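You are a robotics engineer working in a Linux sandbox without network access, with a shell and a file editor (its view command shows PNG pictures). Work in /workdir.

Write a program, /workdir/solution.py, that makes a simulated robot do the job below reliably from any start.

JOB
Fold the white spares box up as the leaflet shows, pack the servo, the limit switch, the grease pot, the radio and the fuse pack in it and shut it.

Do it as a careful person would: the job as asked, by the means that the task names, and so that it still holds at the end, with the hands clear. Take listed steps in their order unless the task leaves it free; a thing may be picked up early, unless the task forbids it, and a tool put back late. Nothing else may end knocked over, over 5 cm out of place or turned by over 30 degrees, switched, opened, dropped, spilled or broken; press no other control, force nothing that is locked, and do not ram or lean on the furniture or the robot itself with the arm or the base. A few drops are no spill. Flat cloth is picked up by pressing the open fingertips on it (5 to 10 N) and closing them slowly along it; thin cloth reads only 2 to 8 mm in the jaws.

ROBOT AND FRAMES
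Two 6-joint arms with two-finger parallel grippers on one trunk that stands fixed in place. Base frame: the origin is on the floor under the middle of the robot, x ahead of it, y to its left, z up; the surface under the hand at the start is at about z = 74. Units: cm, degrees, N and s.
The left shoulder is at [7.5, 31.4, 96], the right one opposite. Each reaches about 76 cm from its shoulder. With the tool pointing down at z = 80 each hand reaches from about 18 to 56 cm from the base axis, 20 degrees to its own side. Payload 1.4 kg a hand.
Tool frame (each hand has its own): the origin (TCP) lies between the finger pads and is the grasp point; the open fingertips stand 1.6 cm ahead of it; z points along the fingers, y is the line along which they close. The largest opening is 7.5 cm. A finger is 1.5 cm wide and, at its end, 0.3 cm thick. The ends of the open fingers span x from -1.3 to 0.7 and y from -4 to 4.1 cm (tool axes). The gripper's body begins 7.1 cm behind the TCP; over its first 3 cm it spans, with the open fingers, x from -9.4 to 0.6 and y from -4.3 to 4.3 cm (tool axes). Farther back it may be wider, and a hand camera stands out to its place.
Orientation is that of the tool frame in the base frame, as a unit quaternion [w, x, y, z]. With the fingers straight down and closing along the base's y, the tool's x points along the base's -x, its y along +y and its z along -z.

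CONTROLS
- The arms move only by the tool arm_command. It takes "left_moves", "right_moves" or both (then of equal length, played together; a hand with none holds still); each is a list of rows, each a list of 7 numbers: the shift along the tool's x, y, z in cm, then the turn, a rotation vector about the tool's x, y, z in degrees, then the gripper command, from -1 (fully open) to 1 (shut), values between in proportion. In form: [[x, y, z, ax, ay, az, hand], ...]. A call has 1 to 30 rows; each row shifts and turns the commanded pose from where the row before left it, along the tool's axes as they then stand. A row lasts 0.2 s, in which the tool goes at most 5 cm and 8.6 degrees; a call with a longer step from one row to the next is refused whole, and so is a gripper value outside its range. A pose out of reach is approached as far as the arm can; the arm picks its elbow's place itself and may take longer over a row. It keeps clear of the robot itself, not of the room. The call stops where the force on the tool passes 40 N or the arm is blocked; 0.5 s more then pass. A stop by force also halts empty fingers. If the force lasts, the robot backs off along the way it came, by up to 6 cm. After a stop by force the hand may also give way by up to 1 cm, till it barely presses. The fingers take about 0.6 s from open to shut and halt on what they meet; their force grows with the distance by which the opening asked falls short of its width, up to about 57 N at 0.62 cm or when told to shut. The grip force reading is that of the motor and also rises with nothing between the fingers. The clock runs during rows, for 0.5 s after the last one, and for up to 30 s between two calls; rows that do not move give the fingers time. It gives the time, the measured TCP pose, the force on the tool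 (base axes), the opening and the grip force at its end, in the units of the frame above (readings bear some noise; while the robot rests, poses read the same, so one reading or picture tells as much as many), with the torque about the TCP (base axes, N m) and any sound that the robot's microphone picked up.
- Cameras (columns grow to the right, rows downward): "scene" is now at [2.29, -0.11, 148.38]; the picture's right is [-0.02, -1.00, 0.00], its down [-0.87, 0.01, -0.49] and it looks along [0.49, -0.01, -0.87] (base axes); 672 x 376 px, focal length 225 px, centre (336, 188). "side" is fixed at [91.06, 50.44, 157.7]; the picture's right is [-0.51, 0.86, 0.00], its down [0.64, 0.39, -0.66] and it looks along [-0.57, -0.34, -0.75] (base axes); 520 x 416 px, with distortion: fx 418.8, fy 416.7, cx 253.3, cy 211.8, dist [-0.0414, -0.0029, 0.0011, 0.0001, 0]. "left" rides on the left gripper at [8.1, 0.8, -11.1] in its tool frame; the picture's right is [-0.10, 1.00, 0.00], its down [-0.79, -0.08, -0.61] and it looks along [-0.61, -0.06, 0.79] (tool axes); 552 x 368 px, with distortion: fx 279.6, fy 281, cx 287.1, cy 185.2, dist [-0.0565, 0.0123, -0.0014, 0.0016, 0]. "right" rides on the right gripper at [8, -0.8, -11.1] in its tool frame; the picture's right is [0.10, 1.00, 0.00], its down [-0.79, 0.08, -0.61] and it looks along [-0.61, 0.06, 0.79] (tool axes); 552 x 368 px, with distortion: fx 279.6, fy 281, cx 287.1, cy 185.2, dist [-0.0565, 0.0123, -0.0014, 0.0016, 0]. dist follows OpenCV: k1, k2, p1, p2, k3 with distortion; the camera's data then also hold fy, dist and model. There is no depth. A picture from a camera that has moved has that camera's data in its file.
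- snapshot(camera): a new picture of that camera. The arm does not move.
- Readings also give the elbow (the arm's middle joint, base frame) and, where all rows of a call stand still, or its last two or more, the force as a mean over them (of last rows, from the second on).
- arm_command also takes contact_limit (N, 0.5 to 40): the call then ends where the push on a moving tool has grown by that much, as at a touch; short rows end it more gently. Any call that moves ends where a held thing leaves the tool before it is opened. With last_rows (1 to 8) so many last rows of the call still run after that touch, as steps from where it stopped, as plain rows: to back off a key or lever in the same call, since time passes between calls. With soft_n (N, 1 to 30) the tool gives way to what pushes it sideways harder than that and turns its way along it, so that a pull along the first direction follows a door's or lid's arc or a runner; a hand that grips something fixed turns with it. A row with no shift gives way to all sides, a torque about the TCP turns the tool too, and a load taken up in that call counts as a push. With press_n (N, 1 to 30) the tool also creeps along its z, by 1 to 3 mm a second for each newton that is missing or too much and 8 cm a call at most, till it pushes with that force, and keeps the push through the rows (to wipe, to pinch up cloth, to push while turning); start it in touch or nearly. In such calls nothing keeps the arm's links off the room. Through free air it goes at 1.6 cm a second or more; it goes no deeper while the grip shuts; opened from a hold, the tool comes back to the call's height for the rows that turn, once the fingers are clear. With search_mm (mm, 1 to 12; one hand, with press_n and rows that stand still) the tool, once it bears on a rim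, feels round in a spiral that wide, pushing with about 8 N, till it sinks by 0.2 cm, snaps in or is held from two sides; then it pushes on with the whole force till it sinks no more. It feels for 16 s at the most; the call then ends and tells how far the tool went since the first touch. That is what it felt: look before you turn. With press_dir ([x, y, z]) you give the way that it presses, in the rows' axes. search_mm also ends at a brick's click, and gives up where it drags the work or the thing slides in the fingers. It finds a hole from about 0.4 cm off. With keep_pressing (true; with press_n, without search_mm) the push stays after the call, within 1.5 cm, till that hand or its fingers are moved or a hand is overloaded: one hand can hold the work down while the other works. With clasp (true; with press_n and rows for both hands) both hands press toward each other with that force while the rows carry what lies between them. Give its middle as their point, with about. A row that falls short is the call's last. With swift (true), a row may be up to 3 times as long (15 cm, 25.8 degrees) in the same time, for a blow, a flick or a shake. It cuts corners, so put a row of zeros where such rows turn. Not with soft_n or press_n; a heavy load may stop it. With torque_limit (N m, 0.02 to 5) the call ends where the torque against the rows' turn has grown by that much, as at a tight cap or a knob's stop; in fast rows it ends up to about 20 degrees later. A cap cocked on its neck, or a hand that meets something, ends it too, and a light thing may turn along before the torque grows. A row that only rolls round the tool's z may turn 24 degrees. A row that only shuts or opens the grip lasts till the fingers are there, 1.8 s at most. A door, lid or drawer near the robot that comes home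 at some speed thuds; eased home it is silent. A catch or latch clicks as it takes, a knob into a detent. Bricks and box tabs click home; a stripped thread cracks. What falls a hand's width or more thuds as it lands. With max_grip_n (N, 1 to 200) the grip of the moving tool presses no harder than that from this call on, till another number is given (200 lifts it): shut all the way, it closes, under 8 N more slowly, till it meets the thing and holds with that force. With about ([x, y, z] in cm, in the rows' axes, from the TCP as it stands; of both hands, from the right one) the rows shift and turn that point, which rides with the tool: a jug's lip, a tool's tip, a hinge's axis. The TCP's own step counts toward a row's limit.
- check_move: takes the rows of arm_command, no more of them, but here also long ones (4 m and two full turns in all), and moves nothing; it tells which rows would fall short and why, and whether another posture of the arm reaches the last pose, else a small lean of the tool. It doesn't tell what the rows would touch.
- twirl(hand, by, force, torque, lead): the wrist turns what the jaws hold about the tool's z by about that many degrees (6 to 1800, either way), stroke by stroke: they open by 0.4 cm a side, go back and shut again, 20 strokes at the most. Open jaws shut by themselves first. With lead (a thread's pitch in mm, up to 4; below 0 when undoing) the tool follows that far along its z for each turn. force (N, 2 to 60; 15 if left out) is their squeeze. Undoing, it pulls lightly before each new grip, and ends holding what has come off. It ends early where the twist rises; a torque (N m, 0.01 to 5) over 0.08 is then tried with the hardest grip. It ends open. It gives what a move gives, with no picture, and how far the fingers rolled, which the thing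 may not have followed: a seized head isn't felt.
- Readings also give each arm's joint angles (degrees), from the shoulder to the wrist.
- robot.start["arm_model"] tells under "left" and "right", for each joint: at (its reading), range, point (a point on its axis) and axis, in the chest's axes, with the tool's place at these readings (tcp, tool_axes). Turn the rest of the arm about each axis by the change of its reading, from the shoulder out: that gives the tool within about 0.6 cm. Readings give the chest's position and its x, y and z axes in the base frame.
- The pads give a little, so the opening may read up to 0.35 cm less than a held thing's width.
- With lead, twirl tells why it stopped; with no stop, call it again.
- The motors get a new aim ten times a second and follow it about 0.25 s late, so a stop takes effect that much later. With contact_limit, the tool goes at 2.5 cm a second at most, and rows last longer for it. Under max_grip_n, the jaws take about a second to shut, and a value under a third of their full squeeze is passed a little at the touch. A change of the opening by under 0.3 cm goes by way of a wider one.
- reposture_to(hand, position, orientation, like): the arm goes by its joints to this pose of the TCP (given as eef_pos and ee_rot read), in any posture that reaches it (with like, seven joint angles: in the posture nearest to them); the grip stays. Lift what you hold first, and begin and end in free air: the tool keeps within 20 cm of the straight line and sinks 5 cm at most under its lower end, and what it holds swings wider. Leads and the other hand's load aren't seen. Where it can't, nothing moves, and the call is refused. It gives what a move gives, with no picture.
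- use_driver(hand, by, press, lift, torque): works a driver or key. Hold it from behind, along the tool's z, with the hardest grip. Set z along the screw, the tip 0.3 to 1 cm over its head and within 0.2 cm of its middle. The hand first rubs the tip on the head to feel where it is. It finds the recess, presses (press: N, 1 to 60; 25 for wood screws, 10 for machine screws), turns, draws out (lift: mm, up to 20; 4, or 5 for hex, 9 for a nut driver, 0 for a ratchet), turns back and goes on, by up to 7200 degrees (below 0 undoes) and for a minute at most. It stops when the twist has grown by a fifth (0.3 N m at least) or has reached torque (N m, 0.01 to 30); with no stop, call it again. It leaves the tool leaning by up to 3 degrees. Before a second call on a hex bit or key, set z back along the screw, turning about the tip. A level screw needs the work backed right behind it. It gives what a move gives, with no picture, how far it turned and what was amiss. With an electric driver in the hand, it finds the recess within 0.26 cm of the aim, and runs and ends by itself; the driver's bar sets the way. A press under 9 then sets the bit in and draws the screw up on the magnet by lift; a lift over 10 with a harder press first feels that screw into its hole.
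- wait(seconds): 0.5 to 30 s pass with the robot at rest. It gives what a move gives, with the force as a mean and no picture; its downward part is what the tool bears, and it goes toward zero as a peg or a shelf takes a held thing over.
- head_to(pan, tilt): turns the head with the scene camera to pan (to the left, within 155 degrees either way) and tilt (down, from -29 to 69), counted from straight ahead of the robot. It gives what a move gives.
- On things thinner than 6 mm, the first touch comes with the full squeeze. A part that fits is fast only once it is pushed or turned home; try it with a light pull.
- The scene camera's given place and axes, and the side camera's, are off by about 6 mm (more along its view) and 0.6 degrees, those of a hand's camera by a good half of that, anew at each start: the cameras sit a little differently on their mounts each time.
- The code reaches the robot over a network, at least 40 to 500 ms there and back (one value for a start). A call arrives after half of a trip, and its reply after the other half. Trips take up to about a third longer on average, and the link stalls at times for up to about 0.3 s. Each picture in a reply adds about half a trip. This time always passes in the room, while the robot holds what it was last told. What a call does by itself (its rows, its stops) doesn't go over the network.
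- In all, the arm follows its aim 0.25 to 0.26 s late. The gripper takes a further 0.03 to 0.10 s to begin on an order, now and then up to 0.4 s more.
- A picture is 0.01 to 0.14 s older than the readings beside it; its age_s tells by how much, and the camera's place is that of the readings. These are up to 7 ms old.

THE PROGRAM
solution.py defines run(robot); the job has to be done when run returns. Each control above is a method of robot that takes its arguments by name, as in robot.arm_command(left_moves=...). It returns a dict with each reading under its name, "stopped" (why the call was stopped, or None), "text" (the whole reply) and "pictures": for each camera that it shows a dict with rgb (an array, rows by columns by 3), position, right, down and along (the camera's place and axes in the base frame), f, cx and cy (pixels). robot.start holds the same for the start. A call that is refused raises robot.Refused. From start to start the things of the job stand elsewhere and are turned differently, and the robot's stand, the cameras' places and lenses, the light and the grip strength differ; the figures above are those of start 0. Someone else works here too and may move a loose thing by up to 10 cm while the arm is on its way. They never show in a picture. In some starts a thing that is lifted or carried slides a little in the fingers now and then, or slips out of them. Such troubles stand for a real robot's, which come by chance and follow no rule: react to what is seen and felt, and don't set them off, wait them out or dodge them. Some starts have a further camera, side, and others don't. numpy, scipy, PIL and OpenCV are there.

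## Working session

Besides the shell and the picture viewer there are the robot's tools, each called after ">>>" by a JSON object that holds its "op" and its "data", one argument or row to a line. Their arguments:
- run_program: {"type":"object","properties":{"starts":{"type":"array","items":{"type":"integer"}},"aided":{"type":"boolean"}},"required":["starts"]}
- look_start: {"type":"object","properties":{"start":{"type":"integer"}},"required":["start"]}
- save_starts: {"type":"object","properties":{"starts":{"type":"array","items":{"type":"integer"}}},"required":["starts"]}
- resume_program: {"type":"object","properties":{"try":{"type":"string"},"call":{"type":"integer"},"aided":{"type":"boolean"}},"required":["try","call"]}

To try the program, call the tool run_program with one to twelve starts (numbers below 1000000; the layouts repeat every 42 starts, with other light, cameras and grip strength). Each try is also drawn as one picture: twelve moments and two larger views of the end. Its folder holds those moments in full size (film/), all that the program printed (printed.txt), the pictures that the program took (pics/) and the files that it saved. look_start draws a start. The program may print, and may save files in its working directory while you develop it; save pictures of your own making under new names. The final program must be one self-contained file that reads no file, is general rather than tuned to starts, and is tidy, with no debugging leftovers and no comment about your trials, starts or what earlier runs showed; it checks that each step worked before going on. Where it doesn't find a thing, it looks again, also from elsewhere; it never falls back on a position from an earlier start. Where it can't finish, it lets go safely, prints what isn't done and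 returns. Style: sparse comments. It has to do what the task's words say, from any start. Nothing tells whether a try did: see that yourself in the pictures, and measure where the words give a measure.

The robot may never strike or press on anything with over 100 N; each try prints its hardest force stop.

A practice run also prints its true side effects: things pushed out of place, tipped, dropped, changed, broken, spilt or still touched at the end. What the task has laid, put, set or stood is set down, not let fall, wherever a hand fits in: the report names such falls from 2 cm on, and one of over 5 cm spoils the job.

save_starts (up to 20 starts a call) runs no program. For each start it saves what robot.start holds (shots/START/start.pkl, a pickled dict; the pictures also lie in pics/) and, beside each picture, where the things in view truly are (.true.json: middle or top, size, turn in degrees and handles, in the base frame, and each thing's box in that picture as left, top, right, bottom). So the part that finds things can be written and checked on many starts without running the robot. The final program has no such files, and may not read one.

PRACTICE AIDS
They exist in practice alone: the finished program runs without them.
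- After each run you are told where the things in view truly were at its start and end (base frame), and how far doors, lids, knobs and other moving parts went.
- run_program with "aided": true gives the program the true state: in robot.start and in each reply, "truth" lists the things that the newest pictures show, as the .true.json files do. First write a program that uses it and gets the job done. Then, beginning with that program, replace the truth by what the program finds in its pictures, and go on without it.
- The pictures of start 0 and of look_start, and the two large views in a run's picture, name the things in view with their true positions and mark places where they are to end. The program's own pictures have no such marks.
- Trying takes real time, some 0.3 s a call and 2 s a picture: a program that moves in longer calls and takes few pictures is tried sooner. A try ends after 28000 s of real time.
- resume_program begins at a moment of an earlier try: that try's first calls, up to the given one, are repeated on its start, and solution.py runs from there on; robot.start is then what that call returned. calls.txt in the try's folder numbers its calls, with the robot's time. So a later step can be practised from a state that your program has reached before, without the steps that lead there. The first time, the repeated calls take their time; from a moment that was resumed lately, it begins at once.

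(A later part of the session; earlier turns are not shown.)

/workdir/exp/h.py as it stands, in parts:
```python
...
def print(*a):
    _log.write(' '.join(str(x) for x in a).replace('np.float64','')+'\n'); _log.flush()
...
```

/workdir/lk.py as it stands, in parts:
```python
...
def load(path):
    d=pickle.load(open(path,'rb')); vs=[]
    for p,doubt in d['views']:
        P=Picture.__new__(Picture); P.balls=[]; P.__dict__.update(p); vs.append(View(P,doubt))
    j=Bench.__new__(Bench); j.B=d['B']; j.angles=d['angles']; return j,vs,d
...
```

```bash
cd /workdir && cat src/plan.py src/folds.py src/bench.py
```

```text
class Way:
    """One way to do a step: the hand's key poses in the box frame, what it costs and how it is carried out."""

    def __init__(self, cost, poses, width, touches=(), bears=None, **details):
        self.cost, self.poses, self.width, self.touches, self.bears = cost, np.array(poses), width, touches, bears
        self.__dict__.update(details)
        self.arm = None

    def clearance(self, angles):
        """How near the hand comes to the table and to the panels that it isn't meant to touch."""
        cloud, finger = hand_cloud(self.width)
        P = spread(self.poses, cloud)
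        least = P[:, ~finger, 2].min()
        for name, T, hull in zip(NAMES, panel_poses(angles), HULLS):
            if T[2, 2] < 0.995 or apply(T, vec(*hull[0], 0))[2] > 1:
                Q = apply(inv(T), P[:, ~finger] if name in self.touches else P)
                out = np.maximum(np.r_[hull.min(0), 0] - Q, Q - np.r_[hull.max(0), CARD])
                least = min(least, np.linalg.norm(np.maximum(out, 0), axis=-1).min())
        return least


def footprint(angles):
    """Points along the outlines of all panels, in the box frame."""
    T = panel_poses(angles)[RIM_PANEL[::3]]
    return np.einsum('nij,nj->ni', T[:, :3, :3], RIM_PLACE[::3]) + T[:, :3, 3]


class Planner(Bench):
    """Chooses among the ways to do a step, and shifts the box where none is in reach."""

    def __init__(self, robot):
        super().__init__(robot)
        self.loose = {}
        self.bounds = None

    def claim_space(self):
        """The box may be moved within the span of the blank and the parts, but no farther from the robot."""
        P = apply(self.B, footprint({}))
        ys = np.r_[P[:, 1], [p[1] for p in self.loose.values()]]
        self.bounds = (vec(15, ys.min() - 1), vec(P[:, 0].max() + 1.5, ys.max() + 1))

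    def part_gap(self, P):
        """How far each set of points stays from the loose parts."""
        gap = np.full(P.shape[:-2], 9.0)
        for place in self.loose.values():
            across = np.linalg.norm(P[..., :2] - place[:2], axis=-1) - 3.5
            gap = np.minimum(gap, np.maximum(across, P[..., 2] - TABLE - 2.6).min(-1))
        return gap

    def costs(self, ways, boxes, margin):
        """The cost of each way with each arm at each pose of the box; infinite where it can't be done."""
        table = np.full((len(boxes), len(ways), 2), np.inf)
        for j, way in enumerate(ways):
            poses = boxes[:, None] @ way.poses
            fine = self.part_gap(spread(poses, hand_points(way.width))).min(1) > 0.6
            if way.bears is not None:
                fine &= spread(boxes, way.bears[None])[:, 0, 0] > self.edge + margin / 2
            for k, arm in enumerate(self.arms):
                room = arm.room(poses, way.width).min(1)
                table[:, j, k] = np.where(fine & (room > margin), way.cost + 0.3 * np.maximum(12 - room, 0), np.inf)
        return table

    def places(self):
        """Poses to which the box can be slid, nearest first, with the cost of going there."""
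        steps = np.array(list(itertools.product(np.arange(-14, 9, 2), np.arange(-18, 19, 3), np.arange(-42, 43, 6))))
        cost = np.linalg.norm(steps * vec(1, 0.8, 0.35), axis=1)
        x, y, yaw = self.B[0, 3], self.B[1, 3], yaw_of(self.B)
        rim = footprint(self.angles)
        weight = rim.mean(0)[None]
        start = self.part_gap(apply(self.B, rim))
        for i in np.argsort(cost)[1:]:
            path = np.array([planar(*(vec(x, y, yaw) + s * steps[i]), TABLE) for s in (0.25, 0.5, 0.75, 1)])
            P = spread(path, rim)
            if (P[-1, :, :2] > self.bounds[0]).all() and (P[-1, :, :2] < self.bounds[1]).all() \
                    and min(path[-1, 0, 3], spread(path[-1], weight)[0, 0]) > self.edge + 6:
                yield path[-1], cost[i] + 8 * max(0, min(start, 1) - self.part_gap(P).min())

    def better_place(self, steps):
        best, least = None, np.inf
        places = self.places()
        while True:
            batch = list(itertools.islice(places, 60))
            if not batch or min(cost for _, cost in batch) > least:
                return best
            boxes = np.array([B for B, _ in batch])
            total = sum(self.costs(ways, boxes, 6).min((1, 2)) for ways in steps) + [cost for _, cost in batch]
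            if total.min() < least:
                best, least = boxes[total.argmin()], total.min()

    def choose(self, ways, later=(), may_move=True):
        """The best of the ways. If the box has to move for it, it is put where the later steps can be done too."""
        steps = [[w for w in step if w.clearance(self.angles) > 0.7] for step in (ways, *later)]
        for _ in range(4):
            if not steps[0]:
                break
            table = self.costs(steps[0], self.B[None], 3)[0]
            if np.isfinite(table.min()):
                j, k = np.unravel_index(table.argmin(), table.shape)
                steps[0][j].arm = self.arms[k]
                return steps[0][j]
            if not may_move:
                break
            goal = self.better_place([step for step in steps if step])
            goal = self.better_place(steps[:1]) if goal is None else goal
            if goal is None:
                break
            self.slide_box(goal)
        raise Trouble('no way was found to reach the box')


SPOTS = {'side': (-6, 0, 6), 'wing': (-2, 0, 2), 'flap': (-4, 0, 4)}


def crease_frames(name, angles):
    """Hinge frames at the places along a flap where a hand may work."""
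    return [hinge_frame(name, angles) @ shift(0, y + {'wing+': 1.2, 'wing-': -1.2}.get(name, 0), 0) for y in SPOTS[name[:4]]]


def about_crease(H, degrees):
    """The turn that folds the panel of this hinge frame on by so many degrees."""
    return turn_about(apply(H, (0, 0, CARD / 2)), -H[:3, 1] * degrees)


def prising_ways(name, angles):
    ways = []
    for H, side, pitch in itertools.product(crease_frames(name, angles), (1, -1), (-12, 0, 10, 20)):
        at = TIP - vec(0, side * (panel_length(name) + 1) / 2, 0)
        poses = [hand_pose(H, (-0.8, 0, z), side, roll, pitch, at=at) for z, roll in ((3, -3), (0.3, -3), (0.3, 15), (0.3, 31))]
        ways.append(Way(abs(pitch) / 5, poses, 7.0, [name], apply(H, (-1, 0, 0)), H=H, side=side, pitch=pitch))
    return ways


def bending_ways(name, angles, most):
    ways = []
    for H, side, pitch in itertools.product(crease_frames(name, angles), (1, -1), (-15, 0, 12, 24, 33)):
        poses = [hand_pose(H, tip, side, 0, pitch) for tip in ((2.5, 0, 0.4), (2.5, 0, 3.5), (0, 0, 7))]
        poses += [about_crease(H, share * (most - 90)) @ hand_pose(H, (0, 0, z), side, 0, pitch)
                  for z in (2.2, 4.4) for share in (0.5, 1)]
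        ways.append(Way(abs(pitch) / 12, poses, 4.0, family(name), H[:3, 3], H=H, side=side, pitch=pitch))
    return ways


def ear_ways(name, angles, most):
    H, angle = hinge_frame(name, angles), angles[name]
    up, out = H[:3, 1] * np.sign(H[2, 1]), H[:3, 0] * cos(angle) + H[:3, 2] * sin(angle)
    F = pose(np.array([np.cross(out, up), out, up]).T, apply(H, (0, 0, CARD / 2)))
    ways = []
    for side, pitch in itertools.product((1, -1), (-15, 0, 12, 24, 33)):
        grip = hand_pose(F, (0, 3.0, 0.6), side, 0, pitch)
        poses = [grip, shift(0, 0, 3) @ grip] + [about_crease(H, t - angle) @ grip for t in np.linspace(angle, most, 6)]
        ways.append(Way(abs(pitch) / 12, poses, 2.5, [name, PANELS[name][0]], H=H))
    return ways


class Folder(Planner):
    def height(self):
        """A height over the table that clears the box and the parts."""
        return max(4.0, 2 + footprint(self.angles)[:, 2].max())

    def approach(self, arm, goal, above, width, **options):
        """Brings a hand down to the goal from above, after taking the other one out of the way."""
        other = self.other(arm)
        if apart(other.goal, self.rest_pose(other))[0] > 5 and not other.busy:
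            self.park(other)
        self.travel({arm: shift(0, 0, above) @ goal}, self.height(), width)
        self.go(arm, goal, speed=4, **options)
        self.settle(arm)

    def lift_off(self, arm, cm):
        """Takes the load off a hand that bears down, and raises it."""
        self.go(arm, shift(0, 0, cm + max(0, arm.now[2, 3] - arm.goal[2, 3])) @ arm.goal, max_grip_n=200)

    def slide_box(self, goal):
        """Drags the box over the table with two fingertips on its floor."""
        D = inv(self.B) @ goal
        ways = []
        for u, v, twist, pitch in itertools.product((-4, 0), (1, 5), range(0, 360, 30), (0, 15, 28)):
            T = hand_pose(np.eye(4), (u * np.sign(self.B[0, 0]), v, CARD), 1, 0, pitch, twist)
            ways.append(Way(pitch / 12 + abs(u) / 4, [T, D @ T, shift(0, 0, 3) @ T], 7.5))
        way = self.choose(ways, may_move=False)
        arm, start, end = way.arm, self.B @ way.poses[0], goal @ way.poses[0]
        self.approach(arm, shift(0, 0, 0.4) @ start, 1.5, OPEN)
        self.press(arm, 8)
        touch = arm.now
        sunk = shift(0, 0, arm.goal[2, 3] - start[2, 3])
        self.go(arm, sunk @ end, speed=5)
        miss = end[:3, 3] - arm.now[:3, 3]
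        self.go(arm, shift(miss[0], miss[1], 0) @ arm.goal, speed=3)
        moved = arm.now @ inv(touch) @ self.B
        self.B = planar(*moved[:2, 3], yaw_of(moved), TABLE)
        arm.goal = shift(*(arm.now[:2, 3] - arm.goal[:2, 3]), 0) @ arm.goal
        self.lift_off(arm, 5)
        print('   slid', goal[:2, 3], yaw_of(goal), self.B[:2, 3], yaw_of(self.B))
        self.look(arm, slide=2.5)

    def prise(self, way, reach, rolls, force=26):
        """Prises up a flap's edge, reach from the crease: one tip bears on the card, the other rolls the edge up."""
        arm, side, H = way.arm, way.side, self.B @ way.H
        inner, outer = -1.7, reach + 0.4
        start = hand_pose(H, ((inner + outer) / 2, 0, CARD / 2 + 0.45), side, -2.5, way.pitch)
        self.approach(arm, start, 1.2, outer - inner)
        self.press(arm, 9)
        self.jaws(arm, outer - inner - 1.3, rest=3, max_grip_n=20)
        self.press(arm, force)
        level, width = arm.goal, arm.width
        pivot = apply(level, TIP - vec(0, side * width / 2, 0))
        pivot[2] = TABLE + CARD

        def rolled(roll, wider, sunk=0.0):
            return shift(0, 0, -sunk) @ turn_about(pivot, -H[:3, 1] * roll) @ level @ shift(0, side * wider / 2, 0)

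        def note():
            return self.note(arm) + '/%.2f' % apply(inv(H) @ arm.now, TIP - vec(0, side * arm.width / 2, 0))[0]

        log = []
        for most, squeeze in zip(rolls, (14, 11, 10)):
            self.go(arm, rolled(0, -0.1), width=width - 1.2, rest=2, max_grip_n=squeeze)
            log.append('|' + note())
            sunk = 0.0
            for roll in np.linspace(0, most, int(np.ceil(most / 6)) + 1)[1:]:
                sunk += 0.1 + np.clip((force - arm.force[2]) / 25, -0.25, 0.3)
                stopped = self.go(arm, rolled(roll, arm.width - width, sunk), speed=2.5)
                log.append(note() + '/%.1f' % sunk)
                if stopped or arm.squeeze < 1.5:
                    break
            self.go(arm, (rolled(roll, 0.4, sunk), width + 0.4), (rolled(0, 0.4), width + 0.4), speed=7, rest=1)
            log.append(note())
        self.lift_off(arm, 3.5)
        print('   pinch', ' '.join(log))

    def stand_up(self, way, length, angle):
        """Takes a half raised flap between the jaws, which set it upright as they shut."""
        arm, H = way.arm, self.B @ way.H
        depth = min(length * sin(angle) - 0.25, 2.4)
        low = length * sin(angle) + CARD / 2 - depth
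        ends = length * cos(angle), low * cos(angle) / sin(angle)
        outer = max(ends) + (0.7 if angle < 45 else 1.3)
        inner = min(ends) - 1.3 if angle > 30 else -0.5
        self.approach(arm, hand_pose(H, ((outer + inner) / 2, 0, low), way.side, 0, way.pitch), depth + 1, outer - inner)
        goals = []
        for a in np.linspace(min(angle + 2, 90), 90, 5 if angle < 60 else 2):
            gap = depth * cos(a) / sin(a)
            tip = (length * cos(a) - gap / 2, 0, length * sin(a) + CARD / 2 - depth)
            goals += [(hand_pose(H, tip, way.side, 0, way.pitch), max(gap - 0.1, 0))] * 2
        self.go(arm, *goals, speed=2.5, rest=3, max_grip_n=200)
        return arm.squeeze > 10 and arm.width > 0.1

    def bend(self, arm, H, start, most, end, dwell):
        """Turns the held flap about its crease to most, lets the fold set, comes back to end and lets go."""
        H, held = self.B @ H, arm.goal

        def arc(a, b):
            return [about_crease(H, t - start) @ held for t in np.linspace(a, b, int(abs(b - a) / 7) + 2)[1:]]

        self.go(arm, *arc(start, most), speed=7)
        print('   bent', self.note(arm))
        if dwell:
            self.take(self.robot.wait(seconds=dwell))
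        self.go(arm, *arc(most, end), speed=7)
        self.jaws(arm, 2.5, rest=2)
        self.go(arm, shift(0, 0, 4.5) @ arm.goal)

    def fold_ear(self, name, most, dwell):
        way = self.choose(ear_ways(name, self.angles, most))
        self.approach(way.arm, self.B @ way.poses[0], 3, 3.0)
        self.jaws(way.arm, 0, rest=4, max_grip_n=200)
        self.bend(way.arm, way.H, self.angles[name], most, 70, dwell)
        return self.look(way.arm, changed={name: (-10, 110)}, slide=2.5)


class Bench(Rig):
    """The robot together with what it knows of the box."""

    def __init__(self, robot):
        super().__init__(robot)
        self.B = None
        self.angles = {name: 0.0 for name in NAMES[1:]}
        self.edge = 0.0

    def rest_pose(self, arm):
        return hand_pose(np.eye(4), (25, 48 * arm.side, TABLE + 23), arm.side, twist=115 * arm.side)

    def park(self, *arms):
        self.travel({arm: self.rest_pose(arm) for arm in arms or self.arms}, 16, OPEN)

    def find_blank(self):
        for pan, tilt in ((0, 57), (15, 50), (-15, 64)):
            self.take(self.robot.head_to(pan=pan, tilt=tilt))
            view = View(self.picture(), (0.6, 0.6))
            fit = max((Fit([view], B, {}, slide=3, reaches=(5, 3, 2)) for B in blank_guesses(view.picture)),
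                      key=lambda f: f.merit)
            if fit.share() > 0.6:
                return fit.B
        raise Trouble('the flat box was not found')

    def survey(self):
        """Finds the blank and calibrates both arms and the head's camera on it."""
        self.park()
        B = self.find_blank()
        sightings, tips = [], []
        for arm in self.arms:
            pictures, rests = [], []
            for goal in survey_poses(arm, B, 7):
                self.travel({arm: goal}, 5)
                pictures.append(self.picture(arm))
                rests.append((arm.aim, arm.read))
                seen = sight_blank(pictures[-1], B)
                if seen:
                    sightings.append((arm, arm.q, pictures[-1].given, *seen))
            if sum(s[0] is arm for s in sightings) < 4:
                raise Trouble('the hand cameras did not make out the blank')
            mount = inv(arm.read) @ pictures[-1].given
            pixels = sight_tips(pictures, mount, arm.width)
            if pixels is not None:
                tips.append((arm, pictures[0], mount, arm.width, pixels))
            recentre_aim(arm, rests)
            self.park(arm)
        self.B = calibrate(self.arms, sightings, tips, B)
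        view = View(self.picture(), (0.7, 0.7))
        fit = Fit([view], self.B, {}, slide=0.01, reaches=(7, 5, 3, 2))
        self.scene_error = inv(view.picture.given) @ fit.cameras[0]
        self.edge = table_edge(self.picture(), self.B)

    def interpret(self, views, changed, slide):
        """Lays the box on the views: first its pose, by the panels that haven't moved, then the hinges that have."""
        moved = {n for name in changed for n in family(name)}
        among = [n for n in NAMES if n not in moved]
        angles = dict(self.angles)
        guesses = [self.B] + slid_poses(views if slide < 3 else views[-1:], self.B, angles, slide, 3 * slide + 2, among)
        if slide >= 3:
            guesses += [slid_poses(views, B, angles, 1.2, 4, among)[0] for B in guesses[1:]]
        fit = max((Fit(views, B, angles, slide=1.5, reaches=(6, 3), among=among) for B in guesses), key=lambda f: f.merit)
        for name, (low, high) in changed.items():
            later = {n for child in changed if child in family(name)[1:] for n in family(child)}
            angles[name] = best_angle(views, fit.B, angles, name, low, high, set(family(name)) - later)
        doubts = {n: 8 if n in changed else 2 for n in angles if n in changed or angles[n] > 2}
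        return Fit(views, fit.B, angles, doubts, slide=0.5, reaches=(5, 3, 3))

    def look(self, *arms, changed=None, slide=1.5):
        """Updates the box's pose and angles. changed gives the range in which each moved hinge may now stand."""
        changed = changed or {}
        views = [View(self.picture(arm), (0.25, 0.12)) for arm in arms] + [View(self.picture(), (0.12, 0.2))]
        self.seen(views, changed, slide)
        fit = self.interpret(views, changed, slide)
        if fit.share() < 0.68:
            fit = max(fit, self.interpret(views, changed, 7), key=lambda f: f.merit)
        self.B, self.angles = planar(*fit.B[:2, 3], yaw_of(fit.B), TABLE), fit.angles
        return fit
```

```bash
cd /workdir && cat src/track.py src/scene.py src/calib.py exp/h.py exp/e14.py
```

```text
class View:
    """A picture, prepared for laying the box's outline on it. doubt is that of its pose, in degrees and cm."""

    def __init__(self, picture, doubt):
        self.picture, self.doubt = picture, doubt
        rgb = picture.rgb.astype(np.float32)
        grey = 0.5 * rgb.min(2) + 0.5 * rgb.mean(2)
        self.grey = cv2.GaussianBlur(grey, (0, 0), 0.7) / max(np.percentile(grey, 98), 60)
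        dark = cv2.morphologyEx((self.grey < 0.36).astype(np.uint8), cv2.MORPH_OPEN, np.ones((9, 9)))
        self.covered = cv2.dilate(dark, np.ones((5, 5))).astype(np.float32)
        for ball in picture.balls:
            depth = apply(inv(picture.T), ball[:3])[2]
            if depth > 12:
                centre = np.clip(picture.project(ball[:3]), -2000, 2000).astype(int)
                cv2.circle(self.covered, tuple(map(int, centre)), int(picture.K[0, 0] * ball[3] / depth), 1.0, -1)

    def features(self, C, angles, among=None):
        return Features(self, C, angles, among)


class Features:
    """The rim points that should show from the camera pose C (box frame), and how they lie in the picture."""

    def __init__(self, view, C, angles, among):
        self.view, picture = view, view.picture
        poses = panel_poses(angles)
        eye = C[:3, 3]
        height = np.einsum('ni,ni->n', eye - poses[:, :3, 3], poses[:, :3, 2]) - CARD / 2
        face = np.sign(height)
        T = poses[RIM_PANEL]
        sight = eye - np.einsum('nij,nj->ni', T[:, :3, :3], RIM_PLACE) - T[:, :3, 3]
        far = np.linalg.norm(sight, axis=1)
        out = np.einsum('nij,nj->ni', T[:, :3, :3], RIM_OUT)
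        grazed = np.abs(height[RIM_PANEL]) < 0.1 * far
        flute = grazed & (RIM_BEYOND < 0) & ((out * sight).sum(1) > 0.4 * far)
        place = RIM_PLACE + np.outer(face[RIM_PANEL] * ~flute, (0, 0, CARD / 2))
        X = np.einsum('nij,nj->ni', T[:, :3, :3], place) + T[:, :3, 3]
        fold = np.einsum('ni,ni->n', T[:, :3, 2], poses[RIM_BEYOND][:, :3, 2])
        edge = (RIM_BEYOND < 0) | (face[RIM_PANEL] != face[RIM_BEYOND]) & (fold < 0.8)
        line = ~edge & (fold > 0.97) & (RIM_BEYOND > RIM_PANEL) & (face[RIM_PANEL] > 0)
        keep = ((edge | line) & ~grazed | flute) & (apply(inv(C), X)[:, 2] > 0.45 * far)
        if among is not None:
            keep &= np.isin(RIM_PANEL, [NAMES.index(n) for n in among])
        uv = picture.project(X, C)
        h, w = view.grey.shape
        k = np.flatnonzero(keep & (uv > 3).all(1) & (uv < (w - 4, h - 4)).all(1))
        k = k[~hidden(X[k], RIM_PANEL[k], eye, poses)]
        self.panel, self.place, self.X, self.uv, self.line = RIM_PANEL[k], place[k], X[k], uv[k], line[k]
        self.flute, self.scale = flute[k], picture.K[0, 0] / far[k]
        t = picture.project(self.X + 0.05 * np.cross(out[k], T[k, :3, 2]), C) - self.uv
        n = np.c_[-t[:, 1], t[:, 0]] / (np.linalg.norm(t, axis=1)[:, None] + 1e-9)
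        self.normal = n * np.where(((picture.project(self.X + 0.05 * out[k], C) - self.uv) * n).sum(1) < 0, -1, 1)[:, None]

    def response(self, offsets):
        """How much each point looks like its edge or crease, at offsets along the normal; nan where covered."""
        if len(self.uv) == 0:
            return np.zeros((0, len(offsets)))

        def sample(image, Q, outside):
            return cv2.remap(image, Q.astype(np.float32), None, cv2.INTER_LINEAR, borderValue=outside)

        Q = self.uv[:, None] + offsets[None, :, None] * self.normal[:, None]
        step = np.select([self.line, self.flute], [np.clip(0.35 * self.scale, 1.5, 6), 0.14 * self.scale + 1.5], 1.3)
        inner, middle, outer = (sample(self.view.grey, Q + s * (self.normal * step[:, None])[:, None], np.nan) for s in (-1, 0, 1))
        dip = np.minimum(inner, outer) - middle
        e = np.select([self.line[:, None], self.flute[:, None]], [3 * dip, dip], inner - outer)
        bright = np.where(self.flute[:, None], np.maximum(inner, outer), inner) > 0.42
        return np.where(sample(self.view.covered, Q, 1.0) > 0, np.nan, np.where(bright, e, 0))

    def evidence(self, slack=2.0):
        e = self.response(np.linspace(-slack, slack, 5))
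        return float((np.clip(e[~np.isnan(e).any(1)].max(1) / 0.12, 0, 1) - 0.35).sum()) if len(e) else 0.0

    def match(self, reach):
        """Keeps the points that have an edge within reach pixels, and notes where it is."""
        offsets = np.arange(-reach, reach + 0.1, 0.5)
        e = self.response(offsets)
        seen = ~np.isnan(e[:, len(offsets) // 2])
        self.expected = np.bincount(self.panel[seen & ~self.line], minlength=len(NAMES))
        e = np.nan_to_num(e)
        j = (np.minimum(e, 0.4) * (1 - 0.5 * np.abs(offsets) / reach)).argmax(1)
        for _ in range(3):
            j = np.clip(j, 1, len(offsets) - 2)
            around = np.take_along_axis(e, j[:, None] + np.arange(-1, 2), 1)
            middle, j = j, j + around.argmax(1) - 1
        bend = np.minimum(around[:, 0] + around[:, 2] - 2 * around[:, 1], -1e-6)
        offset = offsets[middle] + 0.5 * np.clip((around[:, 0] - around[:, 2]) / (2 * bend), -1, 1)
        ok = seen & (around[:, 1] > 0.05) & (j == middle)
        self.goal = (self.uv + offset[:, None] * self.normal)[ok]
        self.weight = (np.clip(around[:, 1] / 0.2, 0.3, 1) * np.where(self.line, 0.5, 1))[ok]
        self.panel, self.place, self.normal, self.line = self.panel[ok], self.place[ok], self.normal[ok], self.line[ok]
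        return self

    def misses(self, C, poses):
        T = poses[self.panel]
        X = np.einsum('nij,nj->ni', T[:, :3, :3], self.place) + T[:, :3, 3]
        return ((self.view.picture.project(X, C) - self.goal) * self.normal).sum(1)


class Fit:
    """The box laid on some views: its pose B, its hinge angles, and how well they agree.

    doubts gives, for the hinges that may change, by how many degrees; slide the same in cm for the box.
    """

    def __init__(self, views, B, angles, doubts=None, slide=2.0, reaches=(8, 5, 3, 3), among=None):
        free = list(doubts or {})
        sigma = np.r_[0.3, 0.3, 3 * slide, slide, slide, 0.05, [doubts[n] for n in free],
                      np.repeat([d for v in views for d in v.doubt], 3)]

        def state(x):
            cameras = [v.picture.T @ nudge(e) for v, e in zip(views, x[6 + len(free):].reshape(-1, 6))]
            return B @ nudge(x), {**angles, **{n: angles[n] + d for n, d in zip(free, x[6:])}}, cameras

        def misses(x):
            B1, angles1, cameras = state(x)
            poses = panel_poses(angles1)
            return np.concatenate([f.misses(inv(B1) @ C, poses) for f, C in zip(found, cameras)] + [2 * x / sigma])

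        x = np.zeros(len(sigma))
        for reach in reaches:
            B1, angles1, cameras = state(x)
            found = [v.features(inv(B1) @ C, angles1, among).match(reach) for v, C in zip(views, cameras)]
            weight = np.concatenate([f.weight for f in found])
            n = len(weight)
            r = r0 = misses(x)
            J = np.array([(misses(x + 0.01 * d) - r0) / 0.01 for d in np.eye(len(x))]).T
            for width in np.geomspace(reach, max(0.25 * reach, 0.8), 5):
                w = np.r_[weight / (1 + (r[:n] / width) ** 2) ** 2, np.ones(len(x))]
                H = J.T @ (J * w[:, None])
                step = -np.linalg.solve(H, J.T @ (w * r0))
                r = r0 + J @ step
            x = x + step
        self.B, self.angles, self.cameras = state(x)
        self.covariance = 4 * np.linalg.inv(H)
        self.spread = dict(zip(free, np.sqrt(np.diag(self.covariance))[6:]))
        good = (np.abs(r[:n]) < 1.3) & ~np.concatenate([f.line for f in found])
        self.good = np.bincount(np.concatenate([f.panel for f in found])[good], minlength=len(NAMES))
        self.expected = sum(f.expected for f in found)
        self.merit = self.good.sum() - 0.35 * self.expected.sum()

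    def share(self, names=NAMES, least=30):
        k = [NAMES.index(n) for n in names]
        return self.good[k].sum() / max(self.expected[k].sum(), least)


def best_offsets(views, B, angles, moves, steps, among=None, count=3):
    """Tries every sum of three small moves of the box, each times its steps; returns the best poses."""
    grid = np.stack(np.meshgrid(*steps, indexing='ij'), -1)
    total = np.zeros(grid.shape[:3])
    for view in views:
        f = view.features(inv(B) @ view.picture.T, angles, among)
        if len(f.uv) < 8:
            continue
        J = np.array([((view.picture.project(apply(m(0.1) @ B, f.X)) - f.uv) * f.normal).sum(1) / 0.1 for m in moves])
        reach = int(min(np.abs(J).T.dot([np.abs(s).max() for s in steps]).max(), 120)) + 2
        e = np.nan_to_num(f.response(np.arange(-reach, reach + 1.0)))
        e = ndimage.maximum_filter1d(np.clip(e / 0.2, 0, 1), 5, axis=1) * np.where(f.line, 0.3, 1)[:, None]
        for i, layer in enumerate(grid):
            at = np.clip(np.rint(layer @ J).astype(int) + reach, 0, 2 * reach)
            total[i] += e[np.arange(len(e)), at].sum(-1)
    peaks = sorted(map(tuple, np.argwhere(total == ndimage.maximum_filter(total, 5))), key=lambda p: -total[p])
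    return [moves[0](grid[p][0]) @ moves[1](grid[p][1]) @ moves[2](grid[p][2]) @ B for p in peaks[:count]]


def slid_poses(views, B, angles, cm, degrees, among):
    moves = [lambda d: shift(d, 0, 0), lambda d: shift(0, d, 0), lambda d: turn_about(B[:3, 3], (0, 0, d))]
    steps = np.linspace(-cm, cm, 21)
    return best_offsets(views, B, angles, moves, [steps, steps, np.linspace(-degrees, degrees, 15)], among)


def best_angle(views, B, angles, name, low, high, among):
    """The angle of one hinge that the panels among bear out best."""
    tried = np.arange(low, high + 1, 2.0)
    merit = [sum(v.features(inv(B) @ v.picture.T, {**angles, name: a}, among).evidence() for v in views)
             for a in tried]
    return tried[np.argmax(ndimage.gaussian_filter1d(merit, 0.7))]


XS, YS = np.arange(5, 90, 0.5), np.arange(-70, 80, 0.5)


def blank_mask(B, xs, ys, angles=None):
    """The box's footprint on a grid."""
    mask = np.zeros((len(xs), len(ys)), np.uint8)
    for name, T in zip(NAMES, panel_poses(angles or {})):
        P = apply(B @ T, [(*p, 0) for p in PANELS[name][3]])
        corners = np.c_[(P[:, 1] - ys[0]) / (ys[1] - ys[0]), (P[:, 0] - xs[0]) / (xs[1] - xs[0])]
        cv2.fillPoly(mask, [np.rint(8 * corners).astype(np.int32)], 1, shift=3)
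    return mask


def blank_guesses(picture, count=4):
    """The likeliest poses of the flat blank in a picture of the whole table."""
    image, seen = picture.from_above(XS, YS, TABLE + CARD)
    pale = image.min(2)
    white = np.percentile(pale[30:110, 80:220], 92)
    signs = np.where(seen & (pale > 0.33 * white), np.clip((pale / white - 0.8) * 8, -1, 1), 0).astype(np.float32)
    span = np.arange(-40, 40.1, 0.5)
    signs = np.pad(signs, len(span) // 2)
    found = []
    for yaw in range(-180, 180, 4):
        inside = blank_mask(planar(0, 0, yaw), span, span)
        border = cv2.dilate(inside, np.ones((11, 11))) - inside
        core = cv2.erode(inside, np.ones((11, 11)))
        kernel = (inside - 0.7 * core - border).astype(np.float32)
        merit = cv2.matchTemplate(signs, kernel, cv2.TM_CCORR)
        i, j = np.unravel_index(merit.argmax(), merit.shape)
        found.append((merit[i, j], XS[i], YS[j], yaw))
    guesses = []
    for _, x, y, yaw in sorted(found, reverse=True):
        B = planar(x, y, yaw, TABLE)
        if all(apart(B, other)[0] > 4 or apart(B, other)[1] > 10 for other in guesses):
            guesses.append(B)
    return guesses[:count]


def table_edge(picture, B):
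    """How far ahead of the robot the table begins."""
    image, seen = picture.from_above(XS, YS, TABLE)
    blank = blank_mask(B, XS, YS)
    ring = cv2.dilate(blank, np.ones((17, 17))) > cv2.dilate(blank, np.ones((7, 7)))
    colour = np.median(image[ring & seen & (XS > B[0, 3] - 5)[:, None]], axis=0)
    level = image.sum(2) / colour.sum()
    tint = np.abs(image / (image.sum(2, keepdims=True) + 1) - colour / colour.sum()).max(2)
    table = (tint < 0.025) & (level > 0.65) & (level < 1.25)
    usable = seen & (cv2.dilate(blank, np.ones((5, 5))) == 0) & (np.abs(YS - B[1, 3]) < 35)
    share = (table & usable).sum(1) / np.maximum(usable.sum(1), 1)
    rise = [share[i:i + 6].mean() - share[i - 6:i].mean() if 6 <= i and XS[i] < B[0, 3] else -1 for i in range(len(XS))]
    return float(XS[np.argmax(rise)])


def survey_poses(arm, B, count):
    """Hand poses over the flat blank whose joint angles differ as much as they can."""
    rng = np.random.default_rng(0)
    poses = []
    for _ in range(1500):
        tip = apply(B, rng.uniform((-9, -14, 4), (9, 26, 9)))
        poses.append(hand_pose(np.eye(4), tip, arm.side, rng.uniform(-22, 22), rng.uniform(-12, 22), rng.uniform(-75, 75)))
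    poses = np.array(poses)
    gaze = apply(inv(B), poses[:, :3, 3] + poses[:, :3, :3] @ vec(-2, 0, 5))
    fine = (arm.room(poses) > 7) & (np.abs(gaze[:, 0]) < 8) & (np.abs(gaze[:, 1] - 7) < 19)
    poses = poses[fine & (arm.side * poses[:, 1, 3] > -12)]
    if len(poses) < count:
        raise Trouble('the blank is out of reach')
    q = arm.chain.inverse(poses)[0] * vec(1.5, 1, 1, 1, 1.5, 0.5)
    chosen = [int(q[:, 5].argmin())]
    while len(chosen) < count:
        chosen.append(int(np.linalg.norm(q[:, None] - q[chosen], axis=2).min(1).argmax()))
    return [poses[i] for i in sorted(chosen, key=lambda i: q[i, 5])]


def sight_blank(picture, B):
    """Where a camera stands in the flat blank's frame, and the covariance of that; None if the blank doesn't show."""
    view = View(picture, (5, 2))
    eye = picture.T[:3, 3]
    moves = [lambda d, axis=axis: turn_about(eye, axis * d) for axis in picture.T[:3, :3].T]
    steps = np.arange(-9, 9.1, 0.5)
    fits = [Fit([view], guess, {}, slide=0.01, reaches=(14, 9, 6, 4, 3))
            for guess in best_offsets([view], B, {}, moves, [steps, steps, steps[2:-2:2]])]
    fit = max(fits, key=lambda f: f.merit)
    return (inv(fit.B) @ fit.cameras[0], fit.covariance[6:, 6:]) if fit.share(least=60) > 0.55 else None


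def tip_corners(width):
    return np.array([(0.5, s * (width / 2 + 0.13), TIP[2]) for s in (-1, 1)])


def sight_tips(pictures, mount, width):
    """The pixels of the open fingertips, from pictures with a changing background; None if they don't stand out."""
    grey = np.percentile([p.rgb.mean(2) for p in pictures], 80, axis=0).astype(np.float32)
    found = []
    for corner in tip_corners(width):
        uv = pictures[0].project(corner, mount)
        ahead = unit(uv - pictures[0].project(corner - vec(-0.25, 0, 1), mount))
        origin = np.rint(uv).astype(int) - 24
        patch = grey[origin[1]:origin[1] + 48, origin[0]:origin[0] + 48]
        patch = cv2.resize(patch, None, fx=4, fy=4, interpolation=cv2.INTER_CUBIC)
        dark, light = np.percentile(patch, (2, 70))
        if light < 1.8 * dark:
            return None
        labels = ndimage.label(patch < (dark + light) / 2)[0]
        P = np.argwhere(labels == 1 + np.bincount(labels.ravel())[1:].argmax())[:, ::-1]
        along = P @ ahead
        end = P[along > along.max() - 8].mean(0)
        found.append(origin + (end + ahead * (along.max() - end @ ahead) + 0.5) / 4 - 0.5)
    return np.array(found)


def calibrate(arms, sightings, tips, B):
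    """Finds each arm's joint offsets and camera mount from its sightings of the blank; returns the blank's pose."""
    sigma = np.r_[3, 3, 3, np.tile([1.0, 1.0, 1.0, 2.0, 2.0, 2.5, 0.4, 0.4, 0.4, 0.35, 0.35, 0.35], 2)]
    floor = np.diag([0.2, 0.2, 0.2, 0.08, 0.08, 0.08]) ** 2
    scales = [np.linalg.inv(np.linalg.cholesky(s[-1] + floor)) for s in sightings]

    def misses(x):
        found = []
        for (arm, q, given, C, _), scale in zip(sightings, scales):
            own = x[3:].reshape(2, 12)[arms.index(arm)]
            D = inv(B @ planar(*x[:3]) @ C) @ arm.correction(q, own[:6]) @ given @ nudge(own[6:])
            found.append(scale @ np.r_[unrot(D[:3, :3]), D[:3, 3]])
        for arm, picture, mount, width, pixels in tips:
            own = x[3:].reshape(2, 12)[arms.index(arm)]
            found.append((picture.project(tip_corners(width), mount @ nudge(own[6:])) - pixels).ravel() / 0.7)
        return np.r_[np.concatenate(found), x / sigma]

    x = least_squares(misses, np.zeros(len(sigma)), loss='soft_l1', f_scale=2, max_nfev=12).x
    for arm, own in zip(arms, x[3:].reshape(2, 12)):
        arm.offsets, arm.mount_error = own[:6], nudge(own[6:])
        arm.goal = arm.correction(arm.q, arm.offsets) @ arm.goal
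    return B @ planar(*x[:3])


def recentre_aim(arm, pairs):
    """Takes out the steady difference between where the arm was aimed and where it came to rest."""
    E = pose(rot(np.mean([unrot(read[:3, :3] @ aim[:3, :3].T) for aim, read in pairs], 0)))
    E[:3, 3] = np.mean([read[:3, 3] - apply(E, aim[:3, 3]) for aim, read in pairs], 0)
    arm.aim = E @ arm.aim


import pickle, json, time, os
np.set_printoptions(precision=2, suppress=True, linewidth=200)
SHORT={'lid flap':'flap','back wall':'back','front wall':'front','inner wall':'inner','wall top':'top','left side':'side-','right side':'side+','left back ear':'back ear-','right back ear':'back ear+','left front ear':'front ear-','right front ear':'front ear+','left lid wing':'wing-','right lid wing':'wing+','lid':'lid'}
_log=open('log.txt','w')
def print(*a):
    _log.write(' '.join(str(x) for x in a).replace('np.float64','')+'\n'); _log.flush()
class Spy:
    def __init__(s,robot): s._r=robot; s.start=robot.start; s.Refused=robot.Refused; s.calls=0; s.T={}; s.last=robot.start; s.eat(robot.start)
    def eat(s,r):
        s.last=r; s.fresh=set(); s.time=r.get('time',getattr(s,'__dict__').get('time',0))
        for t in r.get('truth') or []:
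            n=t['name']
            if n=='white spares box': s.T['box']=(t['centre'],t['yaw'],t['tilt']); s.fresh.add('box')
            elif n.startswith('white spares box ') and 'now' in t: s.T[SHORT[n[17:]]]=t['now']; s.fresh.add(SHORT[n[17:]])
            else: s.T[n]=t
    def __getattr__(s,n):
        f=getattr(s._r,n)
        def call(**k):
            r=f(**k); s.calls+=1; s.eat(r)
            if n=='arm_command':
                short=[l for l in r['text'].split('\n') if l.startswith(('left hand','right hand'))]
                if r['stopped'] or short: print('   !!',s.calls,str(r['stopped'])[:110],short and short[0][:200])
            return r
        return call
def _note(self,arm):
    return ','.join(f"{self.robot.T.get(n,-99):.0f}" for n in self.watch)+f"/{arm.squeeze:.0f}/{arm.width:.2f}/{arm.force[2]:.0f}"
Bench.note=_note; Bench.watch=()
def tv(j,*names): return ','.join(f"{j.robot.T.get(n,-99):.0f}"+('' if n in j.robot.fresh else '?') for n in names or j.watch)
def report(j,tag='',fit=None):
    T=j.robot.T; s=f"[{j.robot.calls} {j.robot.time:.0f}s] {tag} B=({j.B[0,3]:.1f},{j.B[1,3]:.1f},{yaw_of(j.B):.1f})"
    if 'box' in T: s+=f" true({T['box'][0][0]},{T['box'][0][1]},{T['box'][1]:.0f}"+(f" z{T['box'][0][2]} tilt{T['box'][2]})" if T['box'][2] else ')')
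    s+=' '+' '.join(f"{n}={a:.0f}/{tv(j,n)}" for n,a in j.angles.items() if abs(a)>2 or abs(T.get(n,0))>2)
    print(s+(f' share {fit.share():.2f}' if fit else ''))
def save(j,tag):
    d={k:v for k,v in j.__dict__.items() if k not in('robot','arms')}
    pickle.dump((d,[{**a.__dict__,'chain':a.chain.__dict__} for a in j.arms],j.robot.T),open(f'ck_{tag}.pkl','wb')); print('checkpoint',tag,'call',j.robot.calls)
def restore(cls,robot,path,calls=0):
    d,arms,T=pickle.load(open('/workdir/'+path,'rb')); j=cls.__new__(cls); j.__dict__.update(d); j.robot=Spy(robot); j.robot.calls=calls; j.arms=[]
    for a in arms: x=Arm.__new__(Arm); x.__dict__.update(a); x.chain=Chain.__new__(Chain); x.chain.__dict__.update(a['chain']); j.arms.append(x)
    j.robot.T={**T,**j.robot.T}; return j
def snap(j,*cams):
    for c in cams: j.robot.snapshot(camera=c)
ITEMS=['servo','limit switch','grease pot','radio','fuse pack']
def cheat(j):
    j.loose={n:np.array(j.robot.T[n]['centre']) for n in ITEMS if n in j.robot.T}; j.claim_space()
    for a in j.arms: a.busy=False
def _seen(j,views,changed,slide):
    pickle.dump(dict(views=[(v.picture.__dict__,v.doubt) for v in views],B=j.B,angles=j.angles,changed=changed,slide=slide,T=dict(j.robot.T),fresh=set(j.robot.fresh)),open(f'look_{j.robot.calls:03d}.pkl','wb'))
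Bench.seen=_seen
class Stop(Exception): pass
def check(j,tag,fit):
    report(j,tag,fit); T=j.robot.T
    bad=[n for n,a in j.angles.items() if n in j.robot.fresh and abs(a-T[n])>9]
    if bad or fit.share()<0.5: raise Stop(str(bad))
def guarded(f):
    def run(robot):
        try: f(robot)
        except (Stop,Trouble) as e: print('STOP',type(e).__name__,e)
    return run
def up(j,n,most,dwell):
    j.watch=(n,); w=j.choose(bending_ways(n,j.angles,most))
    ok=j.stand_up(w,panel_length(n),j.angles[n]); s=j.note(w.arm)
    if ok and w.arm.width<0.35: j.bend(w.arm,w.H,90,most,85,dwell)
    else: j.jaws(w.arm,2.5); j.go(w.arm,shift(0,0,3)@w.arm.goal)
    check(j,f'{w.arm.hand} p{w.pitch} {ok} {s} {most} {dwell}',j.look(w.arm,changed={n:(0,120)},slide=2.5))
def pri(j,n):
    j.watch=(n,); w=j.choose(prising_ways(n,j.angles),[bending_ways(n,j.angles,122)])
    j.prise(w,panel_length(n)*cos(j.angles[n]),(23,32) if j.angles[n]<3 else (32,))
    check(j,f'prised {w.arm.hand} p{w.pitch}',j.look(w.arm,changed={n:(0,40)}))
def wall(j,n,dwells):
    dwells=list(dwells)
    for k in range(7):
        if j.angles[n]<10: pri(j,n)
        else:
            up(j,n,122,dwells[0])
            if j.angles[n]>55: dwells.pop(0)
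            if not dwells: return
    raise Stop('no progress')
@guarded
def run(robot):
    j=restore(Folder,robot,'runs/019_start13/ck_survey.pkl',37); L,R=j.arms; cheat(j)
    wall(j,'side-',(10,20)); wall(j,'side+',(30,))
    save(j,'walls')
    for n,d in(('back ear-',5),('back ear+',0),('front ear-',0),('front ear+',10)):
        j.watch=(n,); check(j,n,j.fold_ear(n,120,d))
    save(j,'ears')
```

View /workdir/start0/pics/000_scene.png

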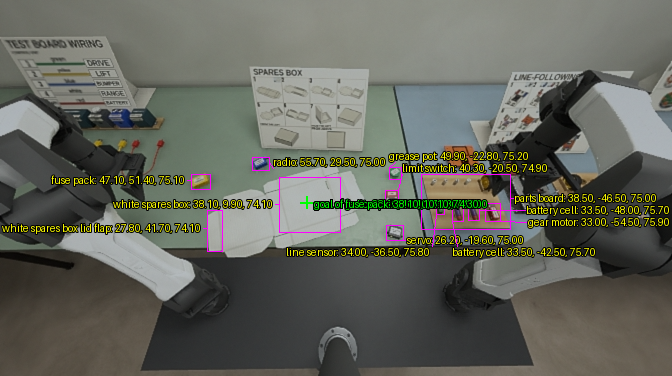

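```bash
cd /workdir && ls runs | tail -8 && ./show && ls runs/026_start13 && tail -5 runs/026_start13/calls.txt && cat shots/13/pics/*scene*.true.json 2>/dev/null | head -c 3000; ls shots/13 shots/13/pics
```

```text
019_start13
020_start13
021_start13
022_start13
023_start13
024_start13
025_start13
026_start13
/workdir/runs/026_start13
   pinch |0/14/5.76/25/-0.91 6/13/5.72/26/-0.95/0.2 13/12/5.70/26/-0.88/0.3 19/9/5.62/25/-0.79/0.3 26/12/5.57/25/-0.68/0.5 7/0/6.12/27/-0.93 |7/14/5.63/25/-0.81 12/13/5.60/26/-0.85/0.1 19/10/5.58/26/-0.82/0.2 25/8/5.53/27/-0.70/0.3 31/11/5.27/24/-0.39/0.4 38/8/5.19/26/-0.37/0.6 42/6/4.77/23/0.23/0.7 17/0/6.12/26/-0.18
[64 113s] prised left p0 B=(41.0,1.9,18.5) true(41.9,1.7,18) side-=15/17 share 0.72
   bent 119/53/0.20/5
[75 139s] left p0 True 87/53/0.20/2 122 10 B=(40.8,1.5,18.7) true(41.7,1.4,18) side-=71/70 share 0.61
   bent 118/25/0.23/4
[86 173s] left p0 True 88/25/0.23/1 122 20 B=(41.0,1.6,19.3) true(41.9,1.6,19) side-=70/70 share 0.60
   pinch |1/13/5.71/26/-1.17 7/12/5.70/27/-1.16/0.1 14/11/5.65/29/-1.13/0.2 3/0/5.10/30/-0.94/0.1 3/0/6.13/26/-0.93 |3/8/5.68/26/-1.13 9/8/5.65/26/-1.08/0.1 15/10/5.64/29/-0.99/0.2 21/8/5.60/31/-0.99/0.2 26/9/5.53/31/-0.92/0.1 32/9/5.47/30/-0.76/-0.0 13/0/4.49/22/1.08/-0.1 13/0/6.12/27/1.07
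[118 216s] prised left p0 B=(41.8,2.1,18.3) true(42.7,2.0,18) side+=10/13 side-=70/70 share 0.81
   pinch |13/14/5.70/25/-1.23 18/13/5.68/27/-1.32/0.1 25/10/5.66/30/-1.25/0.2 32/13/5.57/30/-1.06/0.2 38/9/5.46/31/-0.96/0.1 42/6/4.64/28/0.13/-0.0 48/4/4.61/26/0.70/0.0 20/0/6.10/24/1.49
[146 252s] prised left p10 B=(42.6,2.1,16.8) true(43.5,2.0,16) side+=20/20 side-=71/70 share 0.83
   bent 122/53/0.19/6
[157 300s] left p12 True 87/53/0.22/7 122 30 B=(43.3,2.1,17.2) true(44.1,2.0,17) side+=76/72 side-=71/69 share 0.76
checkpoint walls call 157
   bent 115/53/0.20/2
[168 329s] back ear- B=(43.2,1.9,14.5) true(44.0,1.4,14) side+=75/72 side-=70/70 back ear-=77/67 share 0.63
STOP Stop ['back ear-']

calls.txt
ck_walls.pkl
film
film.png
log.txt
look_064.pkl
look_075.pkl
look_086.pkl
look_118.pkl
look_146.pkl
look_157.pkl
look_168.pkl
pics
printed.txt
solution.py
164 325.8 s arm_command
165 327.4 s arm_command
166 328.7 s arm_command
167 328.8 s snapshot
168 329.0 s snapshot
{"time_s": 0.0, "things": [{"name": "white spares box", "centre": [41.7, 1.5, 74.1], "size": [17.3, 18.3, 0.3], "yaw": 18.0, "tilt": 0, "foot_top_z": [74.0, 74.3], "box": [341, 149, 415, 209]}, {"name": "servo", "centre": [62.0, -21.9, 75.0], "size": [5.4, 4.1, 2.0], "yaw": 0.0, "tilt": 0, "foot_top_z": [74.0, 76.0], "box": [468, 133, 474, 144]}, {"name": "white spares box inside", "top": [41.7, 1.7, 74.3], "size": [14.6, 14.6], "yaw": 18.0}, {"name": "limit switch", "centre": [46.9, -24.4, 74.9], "size": [4.2, 3.5, 1.8], "yaw": -113.0, "tilt": 0, "foot_top_z": [74.0, 75.8], "box": [464, 175, 486, 193]}, {"name": "grease pot", "centre": [27.3, -25.6, 75.2], "size": [4.2, 4.2, 2.4], "yaw": -82.0, "tilt": 0, "foot_top_z": [74.0, 76.4], "box": [465, 244, 486, 264]}, {"name": "radio", "centre": [28.4, 48.6, 75.0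], "size": [6.6, 3.4, 2.0], "yaw": -118.0, "tilt": 0, "foot_top_z": [74.0, 76.0], "box": [181, 165, 205, 186]}, {"name": "fuse pack", "centre": [50.3, 37.4, 75.1], "size": [5.4, 3.6, 2.2], "yaw": 163.0, "tilt": 0, "foot_top_z": [74.0, 76.2], "box": [252, 112, 274, 134]}, {"name": "white spares box left front ear", "centre": [34.8, -13.0, 74.1], "handles": [[36.4, -14.9, 74.1]], "moves": "turns", "axis": [-0.95, -0.3, 0.0], "pivot": [33.8, -10.3, 74.1], "now": -0.0, "shut_open": [90.0, 0.0], "box": [414, 206, 439, 223]}, {"name": "white spares box wall top", "centre": [46.1, -12.2, 74.1], "moves": "turns", "axis": [-0.95, -0.3, 0.0], "pivot": [46.0, -11.8, 74.1], "now": -0.0, "shut_open": [90.0, 0.0], "box": [423, 149, 436, 204]}, {"name": "white spares box inner wall", "centre": [47.0, -14.8, 74.1], "handles": [[47.5, -16.3, 74.1]], "moves": "turns", "axis": [-0.95, -0.3, 0.0], "pivot": [46.2, -12.5, 74.1], "now": 0.0, "shut_open": [90.0, 0.0], "box": [425, 149, 454, 204]}, {"name": "white spares box front wall", "centre": [45.3, -9.5, 74.1], "moves": "turns", "axis": [-0.95, -0.3, 0.0], "pivot": [44.5, -7.2, 74.1], "now": -0.0, "shut_open": [90.0, 0.0], "box": [405, 148, 434, 206]}, {"name": "white spares box left side", "centre": [31.2, -1.8, 74.1], "moves": "turns", "axis": [-0.3, 0.95, 0.0], "pivot": [33.5, -1.1, 74.1], "now": 0.0, "shut_open": [90.0, 0.0], "box": [345, 206, 417, 227]}, {"name": "line sensor", "centre": [34.0, -36.5, 75.8], "size": [1.5, 2.1, 2.0], "yaw": -90.0, "tilt": 0, "foot_top_z": [74.8, 76.8], "box": [519, 233, 530, 245]}, {"name": "long spacer", "centre": [45.0, -36.4, 76.3], "size": [1.2, 1.2, 3.0], "yaw": -90.0, "tilt": 0, "foot_top_z": [74.8, 77.8], "box": [520, 193, 531, 202]}, {"name": "white spares box lid flap", "centre": [31.6, 33.3,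 74.1], "handles": [[31.2, 34.6, 74.1]], "moves": "turns", "axis": [0.95, 0.3, 0.0], "pivot": [32.2, 31.4, 74.1], "now": 0.0, "shut_open": [90.0, 0.0], "box": [243, 157, 262, 209]}, {"name": "white spares box right front ear", "centre": [55.9, -6.3, 74.1], "handles": [[56.2, -8.5, 74.1]], "moves": "turns", "axis": [-0.95, -0.3, 0.0], "pivot": [55.1, -3.4, 74.1], "now": -0.0, "shshots/13:
pics
start.pkl

shots/13/pics:
000_left.json
000_left.png
000_left.true.json
000_right.json
000_right.png
000_right.true.json
000_scene.json
000_scene.png
000_scene.true.json
000_side.json
000_side.png
000_side.true.json
```

```bash
cd /workdir && ls v | head -50; python3 - <<'E'
import json
d=json.load(open('/workdir/shots/13/pics/000_scene.true.json'))
for t in d['things']:
    if 'spares' in t['name']: print({k:v for k,v in t.items() if k not in('box','axis','pivot')})
print([k for k in d])
E
```

```text
a.png
b.png
cal13.pkl
cal8.pkl
mos.npy
{'name': 'white spares box', 'centre': [41.7, 1.5, 74.1], 'size': [17.3, 18.3, 0.3], 'yaw': 18.0, 'tilt': 0, 'foot_top_z': [74.0, 74.3]}
{'name': 'white spares box inside', 'top': [41.7, 1.7, 74.3], 'size': [14.6, 14.6], 'yaw': 18.0}
{'name': 'white spares box left front ear', 'centre': [34.8, -13.0, 74.1], 'handles': [[36.4, -14.9, 74.1]], 'moves': 'turns', 'now': -0.0, 'shut_open': [90.0, 0.0]}
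{'name': 'white spares box wall top', 'centre': [46.1, -12.2, 74.1], 'moves': 'turns', 'now': -0.0, 'shut_open': [90.0, 0.0]}
{'name': 'white spares box inner wall', 'centre': [47.0, -14.8, 74.1], 'handles': [[47.5, -16.3, 74.1]], 'moves': 'turns', 'now': 0.0, 'shut_open': [90.0, 0.0]}
{'name': 'white spares box front wall', 'centre': [45.3, -9.5, 74.1], 'moves': 'turns', 'now': -0.0, 'shut_open': [90.0, 0.0]}
{'name': 'white spares box left side', 'centre': [31.2, -1.8, 74.1], 'moves': 'turns', 'now': 0.0, 'shut_open': [90.0, 0.0]}
{'name': 'white spares box lid flap', 'centre': [31.6, 33.3, 74.1], 'handles': [[31.2, 34.6, 74.1]], 'moves': 'turns', 'now': 0.0, 'shut_open': [90.0, 0.0]}
{'name': 'white spares box right front ear', 'centre': [55.9, -6.3, 74.1], 'handles': [[56.2, -8.5, 74.1]], 'moves': 'turns', 'now': -0.0, 'shut_open': [90.0, 0.0]}
['time_s', 'things']
```

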